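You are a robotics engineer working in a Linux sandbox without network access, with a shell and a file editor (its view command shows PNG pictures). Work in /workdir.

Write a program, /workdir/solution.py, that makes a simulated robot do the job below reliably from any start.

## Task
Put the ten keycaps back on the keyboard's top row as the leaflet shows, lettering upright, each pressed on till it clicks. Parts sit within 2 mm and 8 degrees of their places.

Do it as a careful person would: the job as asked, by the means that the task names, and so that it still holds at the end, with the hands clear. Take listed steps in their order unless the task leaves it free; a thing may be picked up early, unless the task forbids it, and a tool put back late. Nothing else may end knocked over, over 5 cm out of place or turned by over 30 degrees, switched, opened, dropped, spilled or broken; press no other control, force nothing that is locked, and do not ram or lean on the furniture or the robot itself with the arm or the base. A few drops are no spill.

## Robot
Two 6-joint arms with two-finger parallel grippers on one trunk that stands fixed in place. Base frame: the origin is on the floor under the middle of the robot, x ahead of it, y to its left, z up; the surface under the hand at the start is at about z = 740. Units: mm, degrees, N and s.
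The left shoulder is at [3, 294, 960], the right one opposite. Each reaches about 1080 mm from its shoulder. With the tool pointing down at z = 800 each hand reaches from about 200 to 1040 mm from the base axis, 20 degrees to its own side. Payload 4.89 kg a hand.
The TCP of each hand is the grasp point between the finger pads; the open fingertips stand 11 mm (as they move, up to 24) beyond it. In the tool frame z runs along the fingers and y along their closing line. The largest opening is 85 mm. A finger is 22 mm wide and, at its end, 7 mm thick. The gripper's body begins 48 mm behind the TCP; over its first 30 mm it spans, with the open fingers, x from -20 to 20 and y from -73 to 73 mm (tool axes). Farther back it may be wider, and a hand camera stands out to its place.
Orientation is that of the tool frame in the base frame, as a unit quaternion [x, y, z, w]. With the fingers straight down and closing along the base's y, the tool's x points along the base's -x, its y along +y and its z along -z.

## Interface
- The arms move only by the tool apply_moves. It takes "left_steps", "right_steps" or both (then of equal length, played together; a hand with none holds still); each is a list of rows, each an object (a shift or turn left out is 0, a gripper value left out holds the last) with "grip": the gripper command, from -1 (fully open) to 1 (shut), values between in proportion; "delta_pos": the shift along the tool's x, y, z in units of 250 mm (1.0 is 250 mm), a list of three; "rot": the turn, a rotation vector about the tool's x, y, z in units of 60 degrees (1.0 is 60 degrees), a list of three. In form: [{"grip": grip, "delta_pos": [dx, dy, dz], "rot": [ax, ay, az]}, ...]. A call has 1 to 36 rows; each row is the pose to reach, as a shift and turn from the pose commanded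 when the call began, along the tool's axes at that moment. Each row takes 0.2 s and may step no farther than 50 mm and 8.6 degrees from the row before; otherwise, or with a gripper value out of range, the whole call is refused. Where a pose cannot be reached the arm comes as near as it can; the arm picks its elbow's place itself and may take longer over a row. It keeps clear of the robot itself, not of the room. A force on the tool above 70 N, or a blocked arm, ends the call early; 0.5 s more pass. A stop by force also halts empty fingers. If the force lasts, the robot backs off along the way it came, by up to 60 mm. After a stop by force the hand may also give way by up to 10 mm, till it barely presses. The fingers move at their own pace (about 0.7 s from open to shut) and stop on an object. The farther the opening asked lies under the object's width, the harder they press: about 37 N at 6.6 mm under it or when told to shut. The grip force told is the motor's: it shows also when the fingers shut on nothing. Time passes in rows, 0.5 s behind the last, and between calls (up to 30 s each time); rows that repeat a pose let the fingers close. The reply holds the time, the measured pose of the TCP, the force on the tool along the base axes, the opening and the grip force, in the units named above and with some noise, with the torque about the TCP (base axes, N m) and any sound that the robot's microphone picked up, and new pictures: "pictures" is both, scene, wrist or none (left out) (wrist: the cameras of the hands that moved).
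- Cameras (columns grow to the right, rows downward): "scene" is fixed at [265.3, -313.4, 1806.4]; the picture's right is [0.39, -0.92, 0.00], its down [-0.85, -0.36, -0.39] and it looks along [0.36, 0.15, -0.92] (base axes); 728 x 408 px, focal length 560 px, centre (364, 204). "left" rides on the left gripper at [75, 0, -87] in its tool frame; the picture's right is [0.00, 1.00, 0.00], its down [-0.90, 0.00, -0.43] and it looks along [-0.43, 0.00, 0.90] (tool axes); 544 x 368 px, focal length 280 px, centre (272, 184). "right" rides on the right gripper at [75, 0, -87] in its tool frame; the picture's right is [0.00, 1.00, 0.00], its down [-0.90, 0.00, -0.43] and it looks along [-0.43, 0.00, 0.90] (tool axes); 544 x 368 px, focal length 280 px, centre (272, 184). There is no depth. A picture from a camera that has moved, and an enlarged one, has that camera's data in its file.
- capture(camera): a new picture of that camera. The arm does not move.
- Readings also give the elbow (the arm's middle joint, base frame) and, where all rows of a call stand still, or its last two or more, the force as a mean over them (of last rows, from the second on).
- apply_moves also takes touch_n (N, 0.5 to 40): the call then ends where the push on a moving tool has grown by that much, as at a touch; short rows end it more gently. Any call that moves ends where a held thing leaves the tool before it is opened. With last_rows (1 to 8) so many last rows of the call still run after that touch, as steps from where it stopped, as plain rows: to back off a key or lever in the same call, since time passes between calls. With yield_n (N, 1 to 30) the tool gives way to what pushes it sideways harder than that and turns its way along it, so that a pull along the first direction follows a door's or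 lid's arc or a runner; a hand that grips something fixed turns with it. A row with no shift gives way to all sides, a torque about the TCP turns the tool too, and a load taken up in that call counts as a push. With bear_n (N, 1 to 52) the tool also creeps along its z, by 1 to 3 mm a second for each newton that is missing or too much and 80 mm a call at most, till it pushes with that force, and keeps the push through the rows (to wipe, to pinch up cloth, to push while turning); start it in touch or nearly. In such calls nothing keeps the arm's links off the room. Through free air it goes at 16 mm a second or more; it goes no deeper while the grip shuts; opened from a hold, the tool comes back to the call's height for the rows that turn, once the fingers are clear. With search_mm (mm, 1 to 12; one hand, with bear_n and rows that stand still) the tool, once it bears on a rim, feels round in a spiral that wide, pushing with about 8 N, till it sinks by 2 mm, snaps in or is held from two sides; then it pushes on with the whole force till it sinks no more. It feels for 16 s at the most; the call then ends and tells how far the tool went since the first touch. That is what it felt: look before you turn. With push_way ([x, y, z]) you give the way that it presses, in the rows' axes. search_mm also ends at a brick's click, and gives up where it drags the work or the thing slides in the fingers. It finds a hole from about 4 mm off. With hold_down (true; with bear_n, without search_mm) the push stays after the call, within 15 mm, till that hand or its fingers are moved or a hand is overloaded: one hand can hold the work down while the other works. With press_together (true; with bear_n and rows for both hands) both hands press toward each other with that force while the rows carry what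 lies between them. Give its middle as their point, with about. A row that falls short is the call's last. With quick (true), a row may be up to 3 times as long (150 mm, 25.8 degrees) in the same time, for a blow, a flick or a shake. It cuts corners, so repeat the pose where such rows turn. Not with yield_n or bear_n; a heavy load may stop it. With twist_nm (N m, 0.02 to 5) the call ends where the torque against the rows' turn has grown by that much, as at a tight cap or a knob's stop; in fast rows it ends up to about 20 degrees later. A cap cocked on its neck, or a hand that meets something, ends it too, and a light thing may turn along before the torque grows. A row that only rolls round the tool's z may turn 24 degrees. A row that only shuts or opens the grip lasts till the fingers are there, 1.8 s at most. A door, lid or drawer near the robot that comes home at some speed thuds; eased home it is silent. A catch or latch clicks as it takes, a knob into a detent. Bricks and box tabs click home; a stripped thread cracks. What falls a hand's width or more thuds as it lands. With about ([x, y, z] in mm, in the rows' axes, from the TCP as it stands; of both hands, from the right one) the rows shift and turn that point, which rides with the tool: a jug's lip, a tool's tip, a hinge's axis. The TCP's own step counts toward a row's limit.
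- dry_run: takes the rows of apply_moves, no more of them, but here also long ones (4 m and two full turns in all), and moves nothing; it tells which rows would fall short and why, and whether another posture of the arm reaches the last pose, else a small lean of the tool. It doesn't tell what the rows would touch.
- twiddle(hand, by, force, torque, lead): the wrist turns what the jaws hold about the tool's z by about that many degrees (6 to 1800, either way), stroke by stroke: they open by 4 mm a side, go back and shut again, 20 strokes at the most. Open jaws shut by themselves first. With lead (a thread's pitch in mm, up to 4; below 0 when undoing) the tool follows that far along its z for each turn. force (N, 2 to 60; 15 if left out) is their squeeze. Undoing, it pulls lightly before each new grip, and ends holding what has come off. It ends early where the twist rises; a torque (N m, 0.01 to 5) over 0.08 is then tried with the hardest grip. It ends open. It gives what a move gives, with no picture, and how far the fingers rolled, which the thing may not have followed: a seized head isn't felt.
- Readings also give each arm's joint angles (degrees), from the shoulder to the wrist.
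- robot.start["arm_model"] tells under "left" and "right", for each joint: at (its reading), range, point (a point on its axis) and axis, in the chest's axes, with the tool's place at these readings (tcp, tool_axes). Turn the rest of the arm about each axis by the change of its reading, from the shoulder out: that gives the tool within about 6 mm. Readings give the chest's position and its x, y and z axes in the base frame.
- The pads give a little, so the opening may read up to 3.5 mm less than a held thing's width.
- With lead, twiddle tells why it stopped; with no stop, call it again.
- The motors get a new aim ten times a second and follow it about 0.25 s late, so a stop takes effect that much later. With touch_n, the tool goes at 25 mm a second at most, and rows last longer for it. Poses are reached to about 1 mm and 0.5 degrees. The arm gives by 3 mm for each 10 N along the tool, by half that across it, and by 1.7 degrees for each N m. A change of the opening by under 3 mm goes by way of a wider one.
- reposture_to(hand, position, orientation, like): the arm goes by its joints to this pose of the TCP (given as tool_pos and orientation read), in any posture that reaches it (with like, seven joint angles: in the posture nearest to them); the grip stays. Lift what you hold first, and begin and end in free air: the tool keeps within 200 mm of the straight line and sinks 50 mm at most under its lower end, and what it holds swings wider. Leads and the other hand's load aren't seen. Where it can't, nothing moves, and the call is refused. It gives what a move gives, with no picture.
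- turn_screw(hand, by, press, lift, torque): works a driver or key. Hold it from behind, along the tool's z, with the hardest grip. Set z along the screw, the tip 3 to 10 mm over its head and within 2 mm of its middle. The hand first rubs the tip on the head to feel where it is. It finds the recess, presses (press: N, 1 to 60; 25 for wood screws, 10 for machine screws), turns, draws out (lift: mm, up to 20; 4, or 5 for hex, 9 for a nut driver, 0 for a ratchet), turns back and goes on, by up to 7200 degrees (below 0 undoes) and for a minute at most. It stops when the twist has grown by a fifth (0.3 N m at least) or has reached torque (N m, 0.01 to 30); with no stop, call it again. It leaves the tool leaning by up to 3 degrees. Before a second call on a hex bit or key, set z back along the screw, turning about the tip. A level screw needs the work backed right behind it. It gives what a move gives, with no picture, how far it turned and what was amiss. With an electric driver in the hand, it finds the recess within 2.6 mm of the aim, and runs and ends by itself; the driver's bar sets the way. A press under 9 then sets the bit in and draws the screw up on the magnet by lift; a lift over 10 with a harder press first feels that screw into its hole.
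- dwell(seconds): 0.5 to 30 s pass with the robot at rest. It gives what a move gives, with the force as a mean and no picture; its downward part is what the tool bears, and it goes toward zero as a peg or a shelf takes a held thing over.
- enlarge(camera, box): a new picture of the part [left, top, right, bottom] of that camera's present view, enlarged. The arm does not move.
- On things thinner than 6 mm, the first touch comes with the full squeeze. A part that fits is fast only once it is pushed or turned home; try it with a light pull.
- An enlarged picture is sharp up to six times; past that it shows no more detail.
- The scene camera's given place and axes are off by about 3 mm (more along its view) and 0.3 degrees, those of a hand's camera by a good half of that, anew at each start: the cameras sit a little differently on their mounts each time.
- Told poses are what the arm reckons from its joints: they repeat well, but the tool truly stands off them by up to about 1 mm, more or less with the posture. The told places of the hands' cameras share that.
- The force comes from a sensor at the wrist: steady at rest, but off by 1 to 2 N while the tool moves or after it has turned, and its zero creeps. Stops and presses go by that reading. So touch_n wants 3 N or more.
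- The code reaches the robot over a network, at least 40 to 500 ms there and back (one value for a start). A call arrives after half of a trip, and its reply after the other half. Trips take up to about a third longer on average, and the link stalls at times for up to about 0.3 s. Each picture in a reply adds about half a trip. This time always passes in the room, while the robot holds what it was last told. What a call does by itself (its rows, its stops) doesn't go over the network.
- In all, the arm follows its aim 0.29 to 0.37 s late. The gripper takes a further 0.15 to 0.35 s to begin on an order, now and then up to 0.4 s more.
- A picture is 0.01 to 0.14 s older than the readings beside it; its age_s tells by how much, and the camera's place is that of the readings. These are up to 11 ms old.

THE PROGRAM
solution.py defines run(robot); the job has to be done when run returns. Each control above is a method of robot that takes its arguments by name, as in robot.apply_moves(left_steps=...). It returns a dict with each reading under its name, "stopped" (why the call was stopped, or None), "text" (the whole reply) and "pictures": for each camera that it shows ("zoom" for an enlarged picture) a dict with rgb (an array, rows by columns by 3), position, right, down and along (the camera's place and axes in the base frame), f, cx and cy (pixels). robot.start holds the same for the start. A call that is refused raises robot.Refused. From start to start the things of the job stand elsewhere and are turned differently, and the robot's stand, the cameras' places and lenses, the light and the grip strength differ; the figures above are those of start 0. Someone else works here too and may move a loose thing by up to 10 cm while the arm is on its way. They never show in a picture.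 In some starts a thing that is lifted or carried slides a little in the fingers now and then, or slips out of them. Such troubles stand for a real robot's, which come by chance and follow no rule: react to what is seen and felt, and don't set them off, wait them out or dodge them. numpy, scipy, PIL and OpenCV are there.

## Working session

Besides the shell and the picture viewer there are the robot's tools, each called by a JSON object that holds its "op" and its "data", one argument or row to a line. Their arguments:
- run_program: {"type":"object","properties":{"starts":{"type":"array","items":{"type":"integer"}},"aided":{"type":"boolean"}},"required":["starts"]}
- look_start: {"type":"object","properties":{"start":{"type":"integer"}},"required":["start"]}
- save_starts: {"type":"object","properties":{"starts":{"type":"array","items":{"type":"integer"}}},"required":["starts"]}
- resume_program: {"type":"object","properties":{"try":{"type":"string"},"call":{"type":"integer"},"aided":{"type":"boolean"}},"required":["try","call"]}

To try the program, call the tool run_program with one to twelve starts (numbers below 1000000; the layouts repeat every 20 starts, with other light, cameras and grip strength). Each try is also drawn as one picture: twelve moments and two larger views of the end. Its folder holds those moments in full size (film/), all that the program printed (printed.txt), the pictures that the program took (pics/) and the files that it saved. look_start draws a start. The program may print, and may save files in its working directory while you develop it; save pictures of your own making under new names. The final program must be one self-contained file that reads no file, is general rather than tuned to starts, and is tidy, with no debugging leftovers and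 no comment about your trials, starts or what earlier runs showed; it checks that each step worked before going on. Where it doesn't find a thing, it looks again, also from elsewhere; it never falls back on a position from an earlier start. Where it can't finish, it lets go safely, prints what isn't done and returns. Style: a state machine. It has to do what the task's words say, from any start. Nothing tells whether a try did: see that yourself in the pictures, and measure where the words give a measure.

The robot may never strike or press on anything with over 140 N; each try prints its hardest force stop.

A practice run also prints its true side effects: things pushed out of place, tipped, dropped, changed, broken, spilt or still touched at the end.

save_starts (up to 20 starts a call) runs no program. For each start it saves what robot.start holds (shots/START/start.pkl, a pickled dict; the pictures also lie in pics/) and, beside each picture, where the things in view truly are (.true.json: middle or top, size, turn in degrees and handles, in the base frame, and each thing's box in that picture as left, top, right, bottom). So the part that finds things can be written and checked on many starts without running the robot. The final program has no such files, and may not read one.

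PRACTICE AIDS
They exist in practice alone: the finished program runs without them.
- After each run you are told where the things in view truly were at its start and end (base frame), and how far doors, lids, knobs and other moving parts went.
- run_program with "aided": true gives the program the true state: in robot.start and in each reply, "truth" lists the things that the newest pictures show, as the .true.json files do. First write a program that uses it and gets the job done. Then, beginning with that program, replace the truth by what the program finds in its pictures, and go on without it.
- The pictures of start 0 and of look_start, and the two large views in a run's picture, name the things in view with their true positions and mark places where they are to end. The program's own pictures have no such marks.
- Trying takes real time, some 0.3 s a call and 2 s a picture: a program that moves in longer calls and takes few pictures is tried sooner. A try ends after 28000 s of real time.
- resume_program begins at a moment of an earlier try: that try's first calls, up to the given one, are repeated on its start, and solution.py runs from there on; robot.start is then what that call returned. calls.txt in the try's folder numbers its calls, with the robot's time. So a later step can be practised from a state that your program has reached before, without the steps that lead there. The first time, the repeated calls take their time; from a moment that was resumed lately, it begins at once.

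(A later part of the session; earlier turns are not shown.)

View /workdir/v/a.png

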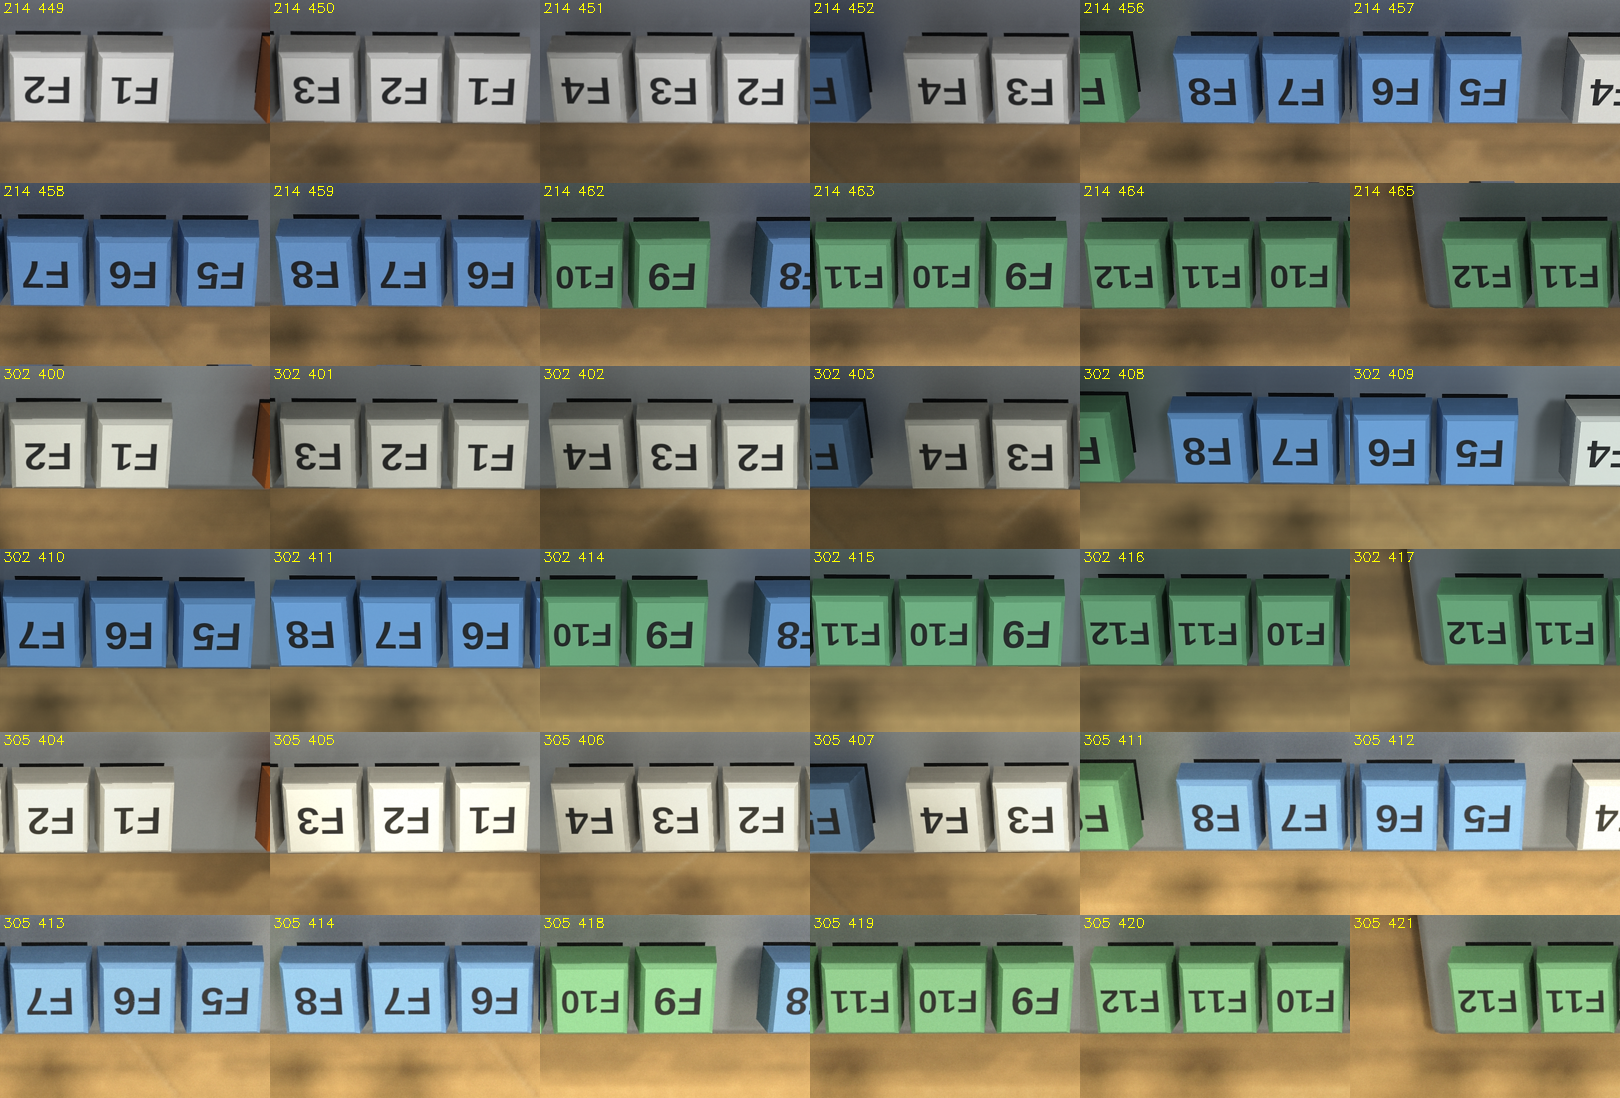

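View /workdir/v/b.png

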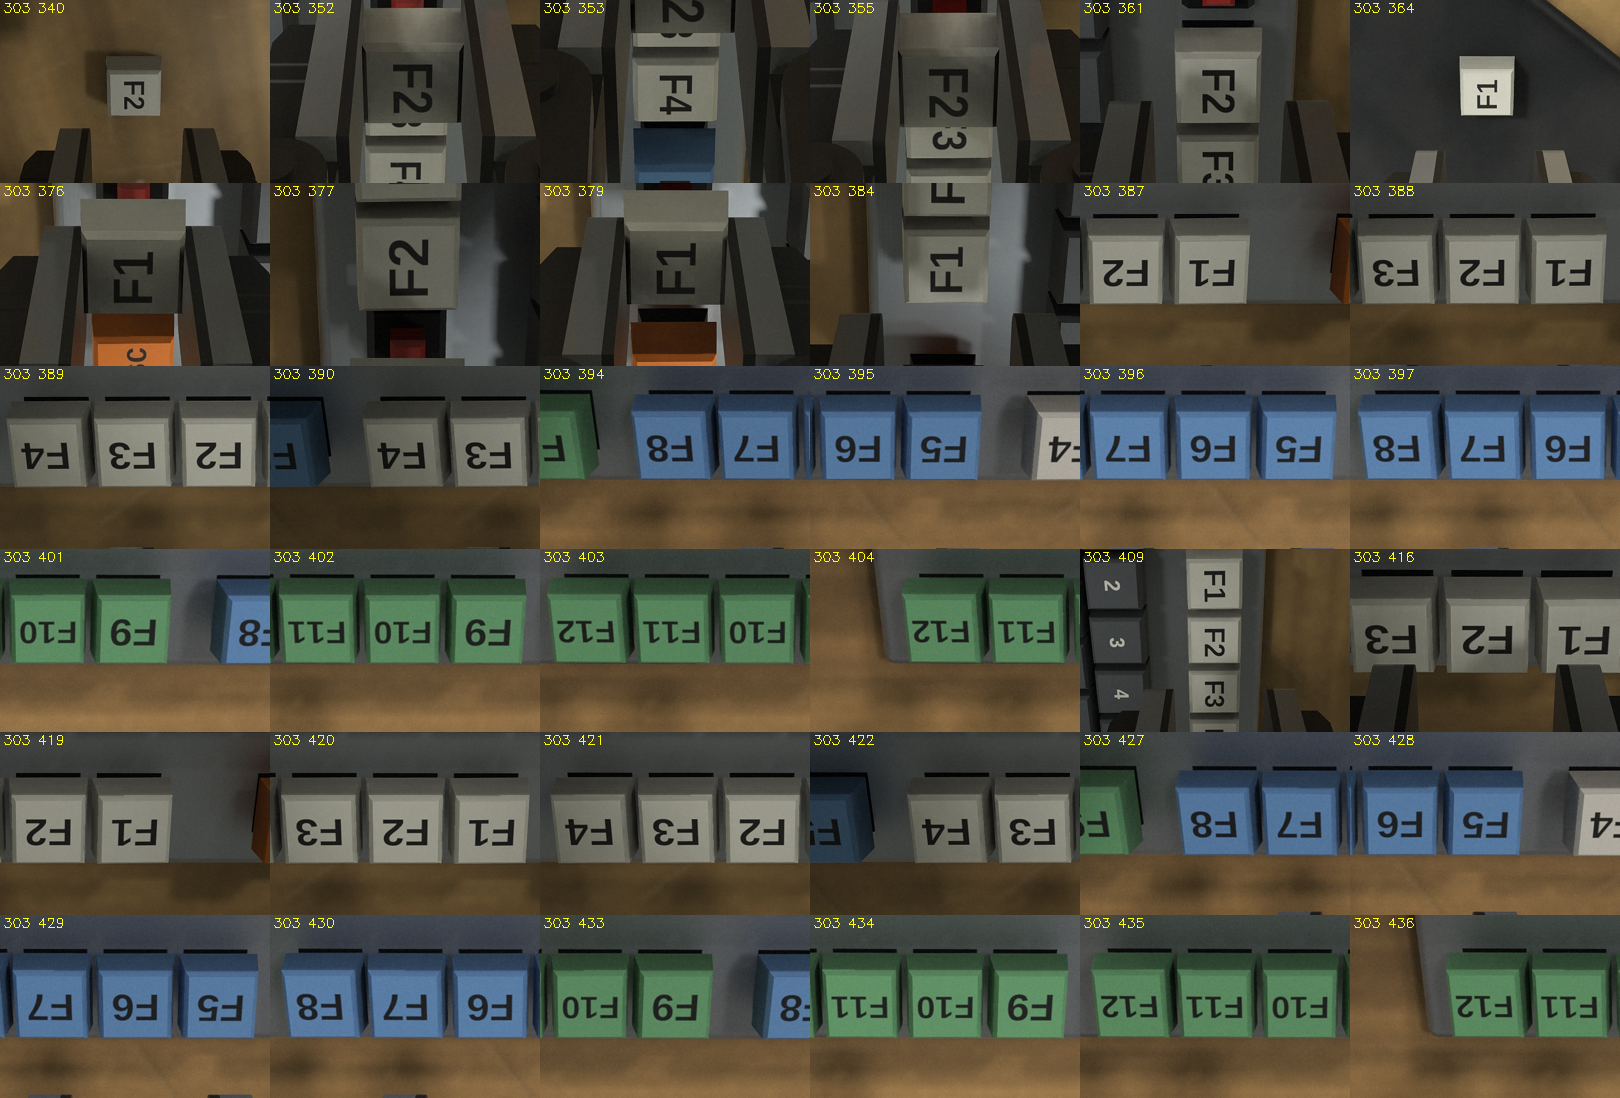

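```bash
cd /workdir && cmp solution.py dev/final_v3.py && echo same && wc solution.py && grep -n "open(\|truth\|DEV\|pickle\|np.load\|imread\|imwrite" solution.py | head; ls runs 2>/dev/null | tail -5; ls
```

```text
same
 1228  6722 59387 solution.py
035_start305
035_start306
035_start307
035_start308
035_start309
__pycache__
dev
pics
runs
shots
solution.py
start0
v
```

{"op": "run_program", "data": {
  "starts": [310,311,312,313,314,315,316,317,318,319],
  "aided": false
}}

```text
start 310: the program ran to its end; ended at 599 s after 352 calls; force stops 0; side effects: none; picture: runs/036_start310/film.png
truly, at the start (base frame, mm): function one keycap middle [531.0, 49.0, 745.0], turned 48.0 degrees; function two keycap middle [580.0, -110.0, 745.0], turned 146.0 degrees; function three keycap middle [552.0, -59.0, 745.0], turned 62.0 degrees; function four keycap middle [872.0, -287.0, 745.0], turned -149.0 degrees; function five keycap middle [800.0, -274.0, 745.0], turned 18.0 degrees; function six keycap middle [558.0, 107.0, 745.0], turned -117.0 degrees; function seven keycap middle [706.0, 192.0, 749.0], turned -50.0 degrees; function eight keycap middle [525.0, -411.0, 745.0], turned -39.0 degrees; function nine keycap middle [717.0, -431.0, 745.0], turned -18.0 degrees; function ten keycap middle [542.0, 190.0, 745.0], turned 84.0 degrees; black keycap tray middle [669.0, 248.0, 744.0], turned -93.0 degrees; metal keyboard middle [680.0, -15.0, 755.0], turned -90.0 degrees; leaflet middle [896.0, 9.0, 873.0], turned -87.0 degrees; grey keycap tray middle [665.0, -287.0, 744.0], turned -90.0 degrees
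truly, at the end (base frame, mm): function one keycap middle [731.0, 80.0, 765.0], turned -90.0 degrees; function two keycap middle [731.0, 61.0, 765.0], turned -89.0 degrees; function three keycap middle [731.0, 42.0, 765.0], turned -90.0 degrees; function four keycap middle [731.0, 23.0, 765.0], turned -89.0 degrees; function five keycap middle [731.0, -5.0, 765.0], turned -89.0 degrees; function six keycap middle [731.0, -25.0, 765.0], turned -90.0 degrees; function seven keycap middle [731.0, -44.0, 765.0], turned -90.0 degrees; function eight keycap middle [731.0, -63.0, 765.0], turned -89.0 degrees; function nine keycap middle [731.0, -91.0, 765.0], turned -90.0 degrees; function ten keycap middle [731.0, -110.0, 765.0], turned -90.0 degrees; grey keycap tray middle [665.0, -287.0, 744.0], turned -90.0 degrees; black keycap tray middle [669.0, 248.0, 744.0], turned -93.0 degrees
F10 is seated.
F9 is seated.
F8 is seated.
F7 is seated.
F6 is seated.
F5 is seated.
F4 is seated.
F3 is seated.
F2 is seated.
F1 is seated.
All ten keycaps are seated.

start 311: the program ran to its end; ended at 613 s after 393 calls; force stops 0; side effects: none; picture: runs/036_start311/film.png
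truly, at the start (base frame, mm): function one keycap middle [567.0, -30.0, 745.0], turned 109.0 degrees; function two keycap middle [516.0, -230.0, 745.0], turned -23.0 degrees; function three keycap middle [907.0, -464.0, 745.0], turned -29.0 degrees; function four keycap middle [693.0, -376.0, 749.0], turned 149.0 degrees; function five keycap middle [719.0, -508.0, 745.0], turned -72.0 degrees; function six keycap middle [836.0, 154.0, 749.0], turned -133.0 degrees; function seven keycap middle [610.0, 22.0, 745.0], turned 178.0 degrees; function eight keycap middle [847.0, -60.0, 745.0], turned 62.0 degrees; function nine keycap middle [738.0, -557.0, 745.0], turned 149.0 degrees; function ten keycap middle [680.0, 224.0, 749.0], turned -124.0 degrees; metal keyboard middle [730.0, -115.0, 755.0], turned -90.0 degrees; grey keycap tray middle [738.0, -382.0, 744.0], turned -92.0 degrees; black keycap tray middle [763.0, 179.0, 744.0], turned -73.0 degrees
truly, at the end (base frame, mm): function one keycap middle [781.0, -19.0, 765.0], turned -90.0 degrees; function two keycap middle [781.0, -38.0, 765.0], turned -90.0 degrees; function three keycap middle [782.0, -57.0, 765.0], turned -90.0 degrees; function four keycap middle [782.0, -76.0, 765.0], turned -90.0 degrees; function five keycap middle [782.0, -105.0, 765.0], turned -90.0 degrees; function six keycap middle [782.0, -124.0, 765.0], turned -89.0 degrees; function seven keycap middle [782.0, -143.0, 765.0], turned -90.0 degrees; function eight keycap middle [782.0, -162.0, 765.0], turned -90.0 degrees; function nine keycap middle [782.0, -190.0, 765.0], turned -90.0 degrees; function ten keycap middle [782.0, -210.0, 765.0], turned -90.0 degrees; grey keycap tray middle [738.0, -382.0, 744.0], turned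 -92.0 degrees
F10 is seated.
F9 is seated.
F8 is seated.
F7 is seated.
F6 is seated.
F5 is seated.
F4 is seated.
F3 is seated.
F2 is seated.
F1 is seated.
All ten keycaps are seated.

start 312: the program ran to its end; ended at 597 s after 385 calls; force stops 0; side effects: none; picture: runs/036_start312/film.png
truly, at the start (base frame, mm): function one keycap middle [752.0, 241.0, 745.0], turned 120.0 degrees; function two keycap middle [747.0, -221.0, 745.0], turned 138.0 degrees; function three keycap middle [724.0, -265.0, 745.0], turned -91.0 degrees; function four keycap middle [804.0, -453.0, 745.0], turned 72.0 degrees; function five keycap middle [468.0, -203.0, 745.0], turned -169.0 degrees; function six keycap middle [492.0, 158.0, 745.0], turned -59.0 degrees; function seven keycap middle [420.0, -118.0, 745.0], turned 116.0 degrees; function eight keycap middle [474.0, -132.0, 745.0], turned 55.0 degrees; function nine keycap middle [560.0, -506.0, 745.0], turned 58.0 degrees; function ten keycap middle [502.0, -10.0, 745.0], turned -20.0 degrees; black keycap tray middle [615.0, 157.0, 744.0], turned -90.0 degrees; grey keycap tray middle [615.0, -387.0, 744.0], turned -90.0 degrees; metal keyboard middle [630.0, -115.0, 755.0], turned -90.0 degrees
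truly, at the end (base frame, mm): function one keycap middle [682.0, -19.0, 765.0], turned -90.0 degrees; function two keycap middle [682.0, -38.0, 765.0], turned -90.0 degrees; function three keycap middle [682.0, -57.0, 765.0], turned -90.0 degrees; function four keycap middle [682.0, -76.0, 765.0], turned -90.0 degrees; function five keycap middle [682.0, -105.0, 765.0], turned -90.0 degrees; function six keycap middle [682.0, -124.0, 765.0], turned -90.0 degrees; function seven keycap middle [682.0, -143.0, 765.0], turned -90.0 degrees; function eight keycap middle [682.0, -162.0, 765.0], turned -90.0 degrees; function ten keycap middle [682.0, -210.0, 765.0], turned -90.0 degrees; grey keycap tray middle [615.0, -387.0, 744.0], turned -90.0 degrees; metal keyboard middle [629.0, -115.0, 755.0], turned -90.0 degrees; black keycap tray middle [615.0, 157.0, 744.0], turned -90.0 degrees
F10 is seated.
F9 is seated.
F8 is seated.
F7 is seated.
F6 is seated.
F5 is seated.
F4 is seated.
F3 is seated.
F2 is seated.
F1 is seated.
All ten keycaps are seated.

start 313: the program ran to its end; ended at 572 s after 392 calls; force stops 0; side effects: none; picture: runs/036_start313/film.png
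truly, at the start (base frame, mm): function one keycap middle [427.0, 153.0, 745.0], turned -140.0 degrees; function two keycap middle [692.0, -18.0, 745.0], turned 108.0 degrees; function three keycap middle [697.0, -111.0, 745.0], turned -14.0 degrees; function four keycap middle [716.0, -152.0, 745.0], turned -137.0 degrees; function five keycap middle [419.0, -97.0, 745.0], turned -19.0 degrees; function six keycap middle [424.0, 21.0, 745.0], turned 40.0 degrees; function seven keycap middle [477.0, 166.0, 745.0], turned 1.0 degrees; function eight keycap middle [566.0, -455.0, 745.0], turned 159.0 degrees; function nine keycap middle [642.0, -219.0, 749.0], turned -5.0 degrees; function ten keycap middle [668.0, 349.0, 749.0], turned 94.0 degrees; black keycap tray middle [651.0, 293.0, 744.0], turned -94.0 degrees; latte mug middle [890.0, -425.0, 807.0], turned -60.0 degrees; grey keycap tray middle [580.0, -285.0, 744.0], turned -96.0 degrees; calculator middle [870.0, 405.0, 750.0], turned -78.0 degrees; metal keyboard middle [580.0, -15.0, 755.0], turned -90.0 degrees; leaflet middle [859.0, -37.0, 873.0], turned -95.0 degrees
truly, at the end (base frame, mm): function one keycap middle [632.0, 80.0, 765.0], turned -90.0 degrees; function two keycap middle [632.0, 61.0, 765.0], turned -90.0 degrees; function three keycap middle [632.0, 42.0, 765.0], turned -90.0 degrees; function four keycap middle [632.0, 23.0, 765.0], turned -90.0 degrees; function five keycap middle [632.0, -5.0, 765.0], turned -90.0 degrees; function six keycap middle [632.0, -25.0, 765.0], turned -90.0 degrees; function seven keycap middle [632.0, -44.0, 765.0], turned -90.0 degrees; function eight keycap middle [632.0, -63.0, 765.0], turned -90.0 degrees; function nine keycap middle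 [632.0, -91.0, 765.0], turned -90.0 degrees; function ten keycap middle [632.0, -110.0, 765.0], turned -90.0 degrees; grey keycap tray middle [580.0, -285.0, 744.0], turned -96.0 degrees; black keycap tray middle [651.0, 293.0, 744.0], turned -94.0 degrees; metal keyboard middle [579.0, -15.0, 755.0], turned -90.0 degrees
CARRY was interrupted: stopped in row 21 (left hand): the held thing left the tool; the commanded pose is now the measured one
F10 has slipped out of the fingers.
F10 is seated.
SET_DOWN was interrupted: stopped in row 21 (right hand): the held thing left the tool; the commanded pose is now the measured one
F9 has slipped out of the fingers.
F9 is seated.
F8 is seated.
F7 is seated.
F6 is seated.
F5 is seated.
F4 is seated.
F3 is seated.
F2 is seated.
F1 is seated.
All ten keycaps are seated.

start 314: the program ran to its end; ended at 690 s after 396 calls; force stops 0; side effects: none; picture: runs/036_start314/film.png
truly, at the start (base frame, mm): function one keycap middle [361.0, 39.0, 745.0], turned 77.0 degrees; function two keycap middle [728.0, -74.0, 745.0], turned 51.0 degrees; function three keycap middle [622.0, -499.0, 745.0], turned 100.0 degrees; function four keycap middle [503.0, -190.0, 745.0], turned 77.0 degrees; function five keycap middle [742.0, -238.0, 745.0], turned -16.0 degrees; function six keycap middle [602.0, 315.0, 749.0], turned -70.0 degrees; function seven keycap middle [552.0, 255.0, 749.0], turned 54.0 degrees; function eight keycap middle [392.0, -234.0, 745.0], turned -48.0 degrees; function nine keycap middle [832.0, -320.0, 745.0], turned -130.0 degrees; function ten keycap middle [500.0, -17.0, 745.0], turned 105.0 degrees; black keycap tray middle [623.0, 246.0, 744.0], turned -109.0 degrees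; metal keyboard middle [630.0, -65.0, 755.0], turned -90.0 degrees; leaflet middle [875.0, 24.0, 873.0], turned -95.0 degrees; grey keycap tray middle [615.0, -337.0, 744.0], turned -90.0 degrees; latte mug middle [940.0, -475.0, 807.0], turned -60.0 degrees
truly, at the end (base frame, mm): function one keycap middle [682.0, 30.0, 765.0], turned -90.0 degrees; function two keycap middle [682.0, 11.0, 765.0], turned -89.0 degrees; function three keycap middle [682.0, -8.0, 765.0], turned -90.0 degrees; function four keycap middle [682.0, -27.0, 765.0], turned -90.0 degrees; function five keycap middle [682.0, -55.0, 765.0], turned -90.0 degrees; function six keycap middle [682.0, -74.0, 765.0], turned -90.0 degrees; function seven keycap middle [682.0, -93.0, 765.0], turned -90.0 degrees; function ten keycap middle [682.0, -160.0, 765.0], turned -90.0 degrees; grey keycap tray middle [615.0, -337.0, 744.0], turned -90.0 degrees; black keycap tray middle [623.0, 246.0, 744.0], turned -109.0 degrees; metal keyboard middle [629.0, -65.0, 755.0], turned -90.0 degrees
F10 is seated.
F9 is seated.
F8 is seated.
F7 is seated.
F6 is seated.
F5 is seated.
F4 is seated.
F3 is seated.
F2 is seated.
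F1 is seated.
All ten keycaps are seated.

start 315: the program ran to its end; ended at 697 s after 384 calls; force stops 0; side effects: none; picture: runs/036_start315/film.png
truly, at the start (base frame, mm): function one keycap middle [713.0, 158.0, 745.0], turned -27.0 degrees; function two keycap middle [382.0, -219.0, 745.0], turned -87.0 degrees; function three keycap middle [707.0, -164.0, 745.0], turned -79.0 degrees; function four keycap middle [687.0, -63.0, 745.0], turned -96.0 degrees; function five keycap middle [672.0, -487.0, 745.0], turned 42.0 degrees; function six keycap middle [514.0, 275.0, 749.0], turned 126.0 degrees; function seven keycap middle [438.0, -52.0, 745.0], turned -22.0 degrees; function eight keycap middle [424.0, -94.0, 745.0], turned -12.0 degrees; function nine keycap middle [710.0, -103.0, 745.0], turned -97.0 degrees; function ten keycap middle [703.0, 60.0, 745.0], turned -149.0 degrees; grey keycap tray middle [565.0, -337.0, 744.0], turned -90.0 degrees; black keycap tray middle [509.0, 208.0, 744.0], turned -76.0 degrees; metal keyboard middle [580.0, -65.0, 755.0], turned -90.0 degrees; leaflet middle [847.0, -10.0, 873.0], turned -93.0 degrees; latte mug middle [890.0, -475.0, 807.0], turned -60.0 degrees
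truly, at the end (base frame, mm): function one keycap middle [632.0, 30.0, 765.0], turned -90.0 degrees; function two keycap middle [632.0, 11.0, 765.0], turned -90.0 degrees; function three keycap middle [632.0, -8.0, 765.0], turned -90.0 degrees; function four keycap middle [632.0, -27.0, 765.0], turned -90.0 degrees; function five keycap middle [632.0, -55.0, 765.0], turned -90.0 degrees; function six keycap middle [632.0, -74.0, 765.0], turned -90.0 degrees; function seven keycap middle [632.0, -93.0, 765.0], turned -90.0 degrees; function eight keycap middle [632.0, -112.0, 765.0], turned -90.0 degrees; function nine keycap middle [632.0, -141.0, 765.0], turned -90.0 degrees; function ten keycap middle [632.0, -160.0, 765.0], turned -90.0 degrees; grey keycap tray middle [565.0, -337.0, 744.0], turned -90.0 degrees; black keycap tray middle [509.0, 208.0, 744.0], turned -76.0 degrees; metal keyboard middle [579.0, -65.0, 755.0], turned -90.0 degrees
F10 is seated.
F9 is seated.
F8 is seated.
F7 is seated.
F6 is seated.
F5 is seated.
F4 is seated.
F3 is seated.
F2 is seated.
F1 is seated.
All ten keycaps are seated.

start 316: the program ran to its end; ended at 692 s after 388 calls; force stops 0; side effects: none; picture: runs/036_start316/film.png
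truly, at the start (base frame, mm): function one keycap middle [807.0, 368.0, 745.0], turned 167.0 degrees; function two keycap middle [552.0, 20.0, 745.0], turned -172.0 degrees; function three keycap middle [513.0, -20.0, 745.0], turned 86.0 degrees; function four keycap middle [630.0, -313.0, 749.0], turned -87.0 degrees; function five keycap middle [520.0, -201.0, 745.0], turned 61.0 degrees; function six keycap middle [413.0, 35.0, 745.0], turned -121.0 degrees; function seven keycap middle [716.0, 231.0, 749.0], turned 86.0 degrees; function eight keycap middle [799.0, -2.0, 745.0], turned 29.0 degrees; function nine keycap middle [647.0, -464.0, 745.0], turned -173.0 degrees; function ten keycap middle [907.0, 184.0, 745.0], turned -93.0 degrees; black keycap tray middle [671.0, 216.0, 744.0], turned -86.0 degrees; grey keycap tray middle [660.0, -333.0, 744.0], turned -87.0 degrees; metal keyboard middle [680.0, -65.0, 755.0], turned -90.0 degrees; calculator middle [970.0, 355.0, 750.0], turned -78.0 degrees
truly, at the end (base frame, mm): function one keycap middle [732.0, 30.0, 765.0], turned -90.0 degrees; function two keycap middle [732.0, 11.0, 765.0], turned -90.0 degrees; function three keycap middle [732.0, -8.0, 765.0], turned -90.0 degrees; function four keycap middle [732.0, -27.0, 765.0], turned -90.0 degrees; function five keycap middle [732.0, -55.0, 765.0], turned -90.0 degrees; function six keycap middle [732.0, -74.0, 765.0], turned -90.0 degrees; function seven keycap middle [732.0, -94.0, 765.0], turned -90.0 degrees; function eight keycap middle [732.0, -113.0, 765.0], turned -90.0 degrees; function nine keycap middle [732.0, -141.0, 765.0], turned -90.0 degrees; function ten keycap middle [733.0, -160.0, 765.0], turned -90.0 degrees; grey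 keycap tray middle [660.0, -333.0, 744.0], turned -87.0 degrees; black keycap tray middle [671.0, 216.0, 744.0], turned -86.0 degrees; metal keyboard middle [679.0, -65.0, 755.0], turned -90.0 degrees
F10 is seated.
F9 is seated.
F8 is seated.
F7 is seated.
F6 is seated.
F5 is seated.
F4 is seated.
F3 is seated.
F2 is seated.
F1 is seated.
All ten keycaps are seated.

start 317: the program ran to its end; ended at 572 s after 364 calls; force stops 0; side effects: none; picture: runs/036_start317/film.png
truly, at the start (base frame, mm): function one keycap middle [379.0, 149.0, 745.0], turned -86.0 degrees; function two keycap middle [800.0, -257.0, 745.0], turned -131.0 degrees; function three keycap middle [389.0, -132.0, 745.0], turned -90.0 degrees; function four keycap middle [729.0, -162.0, 745.0], turned 109.0 degrees; function five keycap middle [802.0, -356.0, 745.0], turned 27.0 degrees; function six keycap middle [548.0, 381.0, 745.0], turned -89.0 degrees; function seven keycap middle [448.0, 347.0, 745.0], turned 64.0 degrees; function eight keycap middle [521.0, 9.0, 745.0], turned -130.0 degrees; function nine keycap middle [727.0, -444.0, 745.0], turned 9.0 degrees; function ten keycap middle [751.0, -32.0, 745.0], turned -130.0 degrees; black keycap tray middle [615.0, 257.0, 744.0], turned -90.0 degrees; grey keycap tray middle [615.0, -287.0, 744.0], turned -90.0 degrees; metal keyboard middle [630.0, -15.0, 755.0], turned -90.0 degrees; leaflet middle [893.0, 25.0, 873.0], turned -90.0 degrees; calculator middle [920.0, 405.0, 750.0], turned -78.0 degrees; latte mug middle [940.0, -425.0, 807.0], turned -60.0 degrees
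truly, at the end (base frame, mm): function one keycap middle [681.0, 81.0, 765.0], turned -90.0 degrees; function two keycap middle [681.0, 62.0, 765.0], turned -90.0 degrees; function three keycap middle [682.0, 42.0, 765.0], turned -90.0 degrees; function four keycap middle [682.0, 23.0, 765.0], turned -90.0 degrees; function five keycap middle [682.0, -5.0, 765.0], turned -90.0 degrees; function six keycap middle [682.0, -24.0, 765.0], turned -90.0 degrees; function seven keycap middle [682.0, -43.0, 765.0], turned -89.0 degrees; function eight keycap middle [682.0, -62.0, 765.0], turned -90.0 degrees; function nine keycap middle [682.0, -91.0, 765.0], turned -90.0 degrees; function ten keycap middle [682.0, -110.0, 765.0], turned -90.0 degrees; grey keycap tray middle [615.0, -287.0, 744.0], turned -90.0 degrees; black keycap tray middle [615.0, 257.0, 744.0], turned -90.0 degrees
F10 is seated.
F9 is seated.
F8 is seated.
F7 is seated.
F6 is seated.
F5 is seated.
F4 is seated.
F3 is seated.
F2 is seated.
F1 is seated.
All ten keycaps are seated.

start 318: the program ran to its end; ended at 684 s after 378 calls; force stops 0; side effects: none; picture: runs/036_start318/film.png
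truly, at the start (base frame, mm): function one keycap middle [448.0, 216.0, 745.0], turned 109.0 degrees; function two keycap middle [414.0, -154.0, 745.0], turned 93.0 degrees; function three keycap middle [528.0, -321.0, 749.0], turned 145.0 degrees; function four keycap middle [699.0, -178.0, 745.0], turned 43.0 degrees; function five keycap middle [761.0, -238.0, 745.0], turned -22.0 degrees; function six keycap middle [757.0, 319.0, 745.0], turned -1.0 degrees; function seven keycap middle [688.0, 45.0, 745.0], turned -171.0 degrees; function nine keycap middle [701.0, -45.0, 745.0], turned 151.0 degrees; function ten keycap middle [632.0, 180.0, 749.0], turned -17.0 degrees; black keycap tray middle [578.0, 199.0, 744.0], turned -85.0 degrees; grey keycap tray middle [565.0, -330.0, 744.0], turned -91.0 degrees; latte mug middle [890.0, -475.0, 807.0], turned -60.0 degrees; metal keyboard middle [580.0, -65.0, 755.0], turned -90.0 degrees; leaflet middle [846.0, 20.0, 873.0], turned -93.0 degrees
truly, at the end (base frame, mm): function one keycap middle [632.0, 30.0, 765.0], turned -89.0 degrees; function two keycap middle [632.0, 11.0, 765.0], turned -90.0 degrees; function three keycap middle [632.0, -8.0, 765.0], turned -90.0 degrees; function four keycap middle [632.0, -27.0, 765.0], turned -90.0 degrees; function five keycap middle [632.0, -55.0, 765.0], turned -90.0 degrees; function six keycap middle [632.0, -74.0, 765.0], turned -90.0 degrees; function seven keycap middle [632.0, -93.0, 765.0], turned -90.0 degrees; function eight keycap middle [632.0, -113.0, 765.0], turned -90.0 degrees; function nine keycap middle [632.0, -141.0, 765.0], turned -90.0 degrees; function ten keycap middle [632.0, -160.0, 765.0], turned -90.0 degrees; grey keycap tray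 middle [565.0, -330.0, 744.0], turned -91.0 degrees; black keycap tray middle [578.0, 199.0, 744.0], turned -85.0 degrees; metal keyboard middle [579.0, -65.0, 755.0], turned -90.0 degrees
F10 is seated.
F9 is seated.
F8 is seated.
F7 is seated.
F6 is seated.
F5 is seated.
F4 is seated.
F3 is seated.
F2 is seated.
F1 is seated.
All ten keycaps are seated.

start 319: the program ran to its end; ended at 808 s after 496 calls; force stops 0; side effects: none; picture: runs/036_start319/film.png
truly, at the start (base frame, mm): function one keycap middle [587.0, 475.0, 745.0], turned -92.0 degrees; function two keycap middle [391.0, -98.0, 745.0], turned 135.0 degrees; function three keycap middle [546.0, -383.0, 745.0], turned -155.0 degrees; function four keycap middle [760.0, -248.0, 745.0], turned -9.0 degrees; function five keycap middle [686.0, -7.0, 745.0], turned -18.0 degrees; function six keycap middle [432.0, 101.0, 745.0], turned 153.0 degrees; function seven keycap middle [699.0, 230.0, 745.0], turned -24.0 degrees; function eight keycap middle [444.0, -295.0, 745.0], turned -83.0 degrees; function nine keycap middle [694.0, 122.0, 745.0], turned -115.0 degrees; function ten keycap middle [700.0, 175.0, 745.0], turned -94.0 degrees; metal keyboard middle [580.0, 35.0, 755.0], turned -90.0 degrees; grey keycap tray middle [565.0, -237.0, 744.0], turned -90.0 degrees; leaflet middle [850.0, 80.0, 873.0], turned -85.0 degrees; black keycap tray middle [565.0, 307.0, 744.0], turned -90.0 degrees; latte mug middle [890.0, -375.0, 807.0], turned -60.0 degrees; calculator middle [870.0, 455.0, 750.0], turned -78.0 degrees
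truly, at the end (base frame, mm): function one keycap middle [631.0, 130.0, 765.0], turned -90.0 degrees; function two keycap middle [631.0, 111.0, 765.0], turned -90.0 degrees; function three keycap middle [631.0, 92.0, 765.0], turned -90.0 degrees; function four keycap middle [631.0, 73.0, 765.0], turned -90.0 degrees; function five keycap middle [631.0, 45.0, 765.0], turned -90.0 degrees; function six keycap middle [631.0, 26.0, 765.0], turned -90.0 degrees; function seven keycap middle [632.0, 7.0, 765.0], turned -90.0 degrees; function eight keycap middle [632.0, -13.0, 765.0], turned -90.0 degrees; function nine keycap middle [632.0, -41.0, 765.0], turned -90.0 degrees; function ten keycap middle [632.0, -60.0, 765.0], turned -90.0 degrees; black keycap tray middle [565.0, 307.0, 744.0], turned -90.0 degrees; grey keycap tray middle [565.0, -237.0, 744.0], turned -90.0 degrees
F10 is seated.
F9 is seated.
F8 is seated.
F7 is seated.
F6 is seated.
F5 is seated.
F4 is seated.
F3 is seated.
CARRY was interrupted: stopped in row 15 (right hand): the held thing left the tool; the commanded pose is now the measured one
F2 has slipped out of the fingers.
F2 is seated.
F1 is seated.
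All ten keycaps are seated.
```

```bash
cd /workdir && cat dev/t19.py && python3 dev/t19.py v/a.png 036_start312:12 036_start314:12 036_start313:12 036_start319:12; ls runs/036_start312 runs/036_start312/film; grep -il "thud" runs/036_start31*/* 2>/dev/null
```

```text
import sys
exec(open('/workdir/dev/load.py').read())
def zooms(run, last):
    fs=sorted(glob.glob(f'/workdir/runs/{run}/pics/*zoom*.png'))[-last:]
    out=[]
    for f in fs:
        im=np.array(Image.open(f).convert('RGB').resize((270,183)))
        cv2.putText(im,run[-3:]+' '+os.path.basename(f)[:3],(3,12),0,0.45,(255,255,0),1); out.append(im)
    return out
if __name__=='__main__':
    ims=[]
    for a in sys.argv[2:]:
        run,n=a.split(':'); ims+=zooms(run,int(n))
    mont(ims,6,sys.argv[1])
runs/036_start312:
calls.txt
film
film.png
pics
printed.txt
solution.py

runs/036_start312/film:
00_0s.png
01_28s.png
02_55s.png
03_90s.png
04_114s.png
05_145s.png
06_185s.png
07_230s.png
08_286s.png
09_397s.png
10_496s.png
11_597s.png
```

View /workdir/v/a.png

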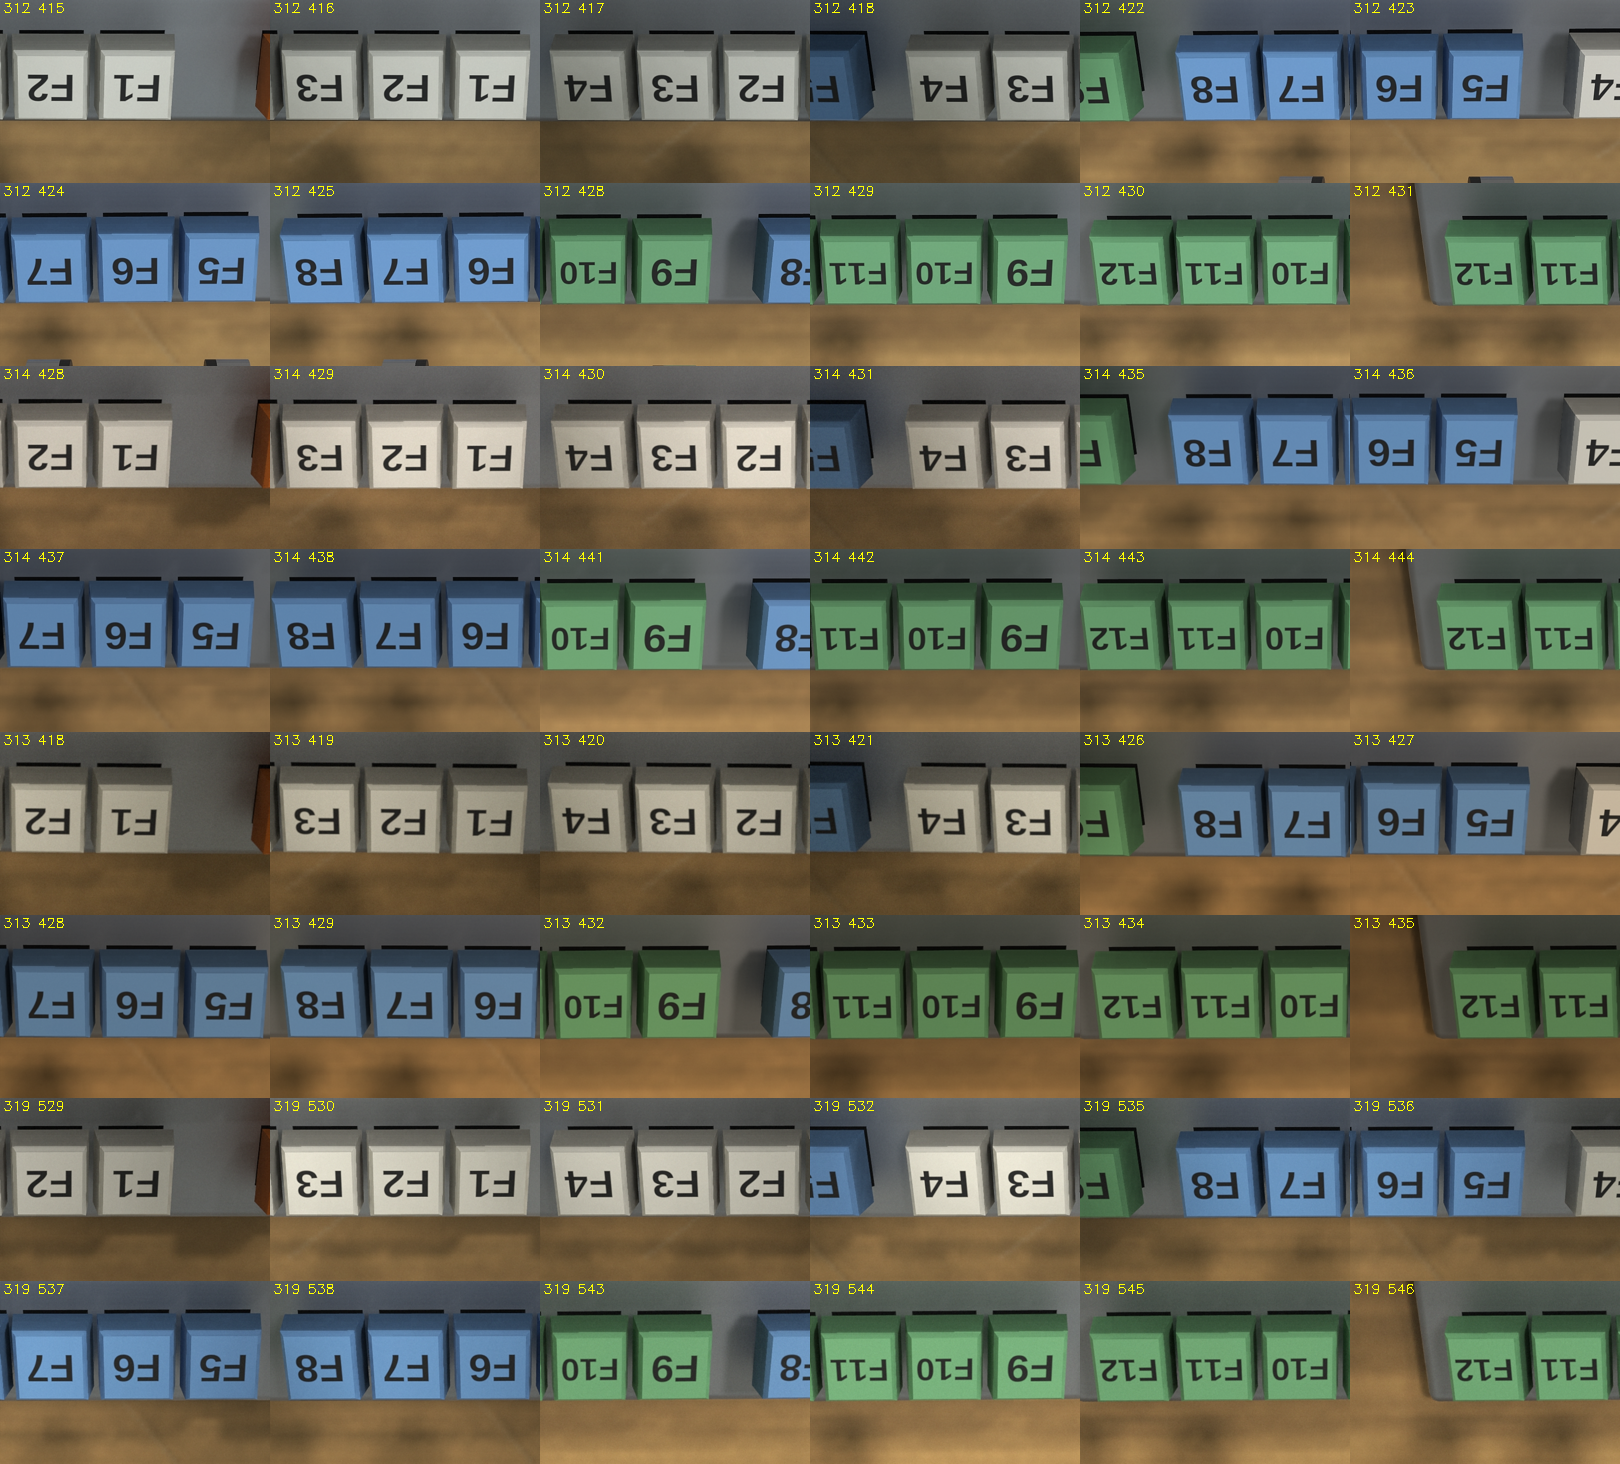

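View /workdir/runs/036_start314/film.png

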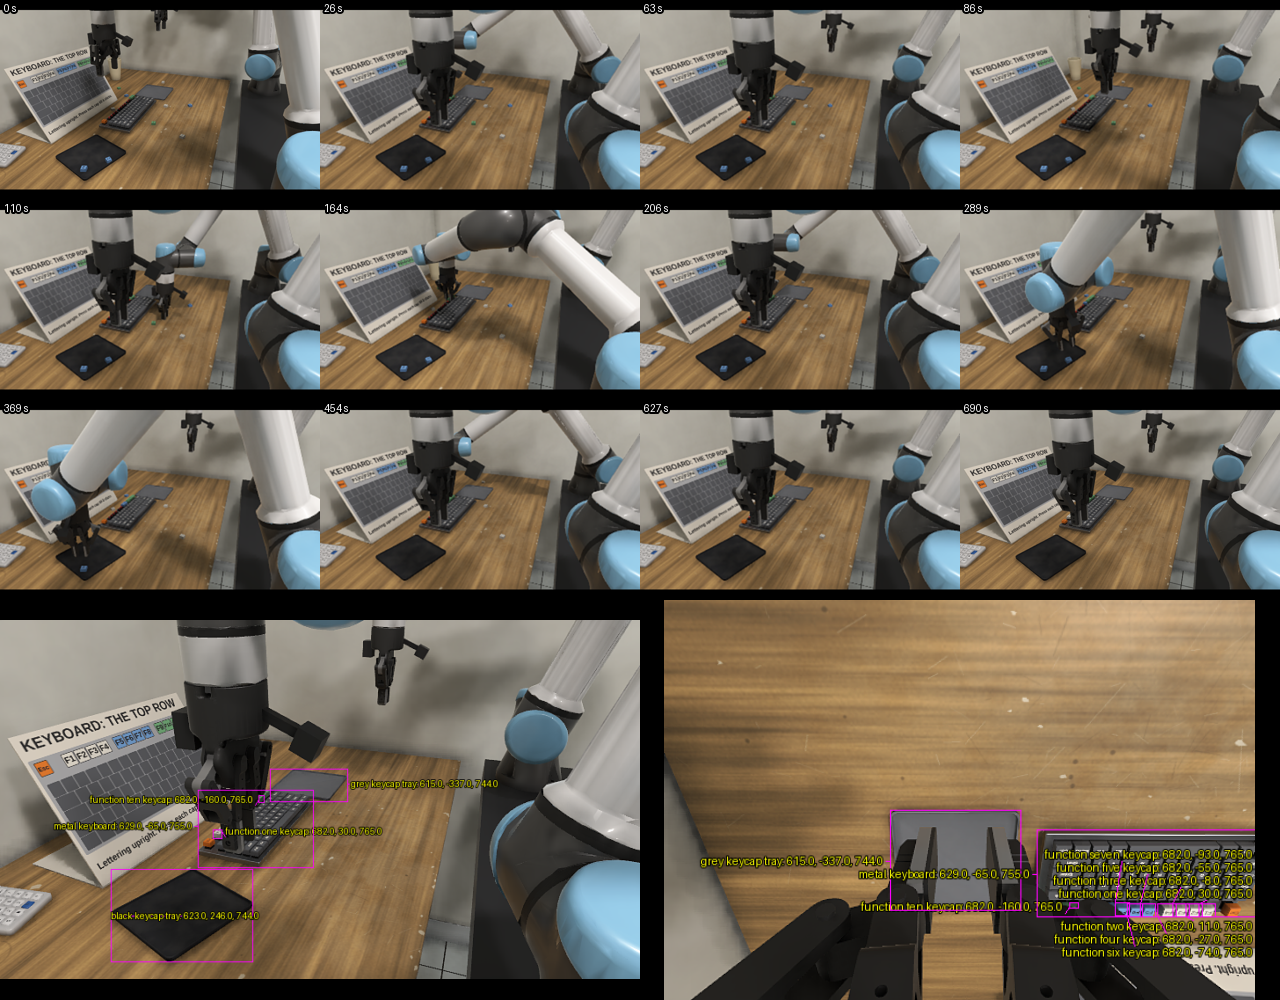

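```bash
cd /workdir && cmp solution.py runs/036_start319/solution.py && echo "same as tried" && grep -n -i "trial\|earlier run\|start [0-9]\|debug\|TODO" solution.py; echo ---; grep -c "slipped" runs/035_start*/printed.txt runs/036_start*/printed.txt | grep -v ":0"; echo ---; grep -L "All ten keycaps are seated" runs/035_start*/printed.txt runs/036_start*/printed.txt; echo ---; cat runs/035_start*/printed.txt runs/036_start*/printed.txt | grep -v "is seated\.\|All ten" | sort | uniq -c; sed -n 1,25p solution.py
```

```text
same as tried
---
runs/035_start214/printed.txt:2
runs/035_start300/printed.txt:1
runs/036_start313/printed.txt:2
runs/036_start319/printed.txt:1
---
---
      1 CARRY was interrupted: stopped in row 15 (right hand): the held thing left the tool; the commanded pose is now the measured one
      1 CARRY was interrupted: stopped in row 19 (right hand): the held thing left the tool; the commanded pose is now the measured one
      1 CARRY was interrupted: stopped in row 21 (left hand): the held thing left the tool; the commanded pose is now the measured one
      1 CARRY was interrupted: stopped in row 7 (right hand): the held thing left the tool; the commanded pose is now the measured one
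      1 CARRY was interrupted: stopped in row 8 (right hand): the held thing left the tool; the commanded pose is now the measured one
      1 F10 has slipped out of the fingers.
      1 F2 has slipped out of the fingers.
      1 F3 has slipped out of the fingers.
      1 F4 has slipped out of the fingers.
      1 F7 has slipped out of the fingers.
      1 F9 has slipped out of the fingers.
      1 SET_DOWN was interrupted: stopped in row 21 (right hand): the held thing left the tool; the commanded pose is now the measured one
"""Puts the keycaps F1 to F10 back on the top row of a keyboard.

The hand cameras find the row by its red switch stems and tell the caps apart by their lettering.
Each cap is gripped at its front and back, carried low, measured in the hand, lined up with a seated
neighbour and pressed on till it clicks. A cap that lies with its lettering hidden is found by its
outline and rolled upright. Lengths are in mm, angles in degrees, forces in N.
"""
from collections import Counter
from dataclasses import dataclass, replace
from enum import Enum, auto
from itertools import product
from typing import Optional

import cv2
import numpy as np
from scipy.ndimage import map_coordinates
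from scipy.optimize import least_squares
from scipy.spatial.transform import Rotation

TABLE = 740.0
WORK_Z = TABLE + 80         # TCP height for close looks and for moving an empty hand
CLEAR_Z = TABLE + 180       # for passing over a mug
SURVEY_Z = TABLE + 270
UP = np.array([0.0, 0.0, 1.0])
```

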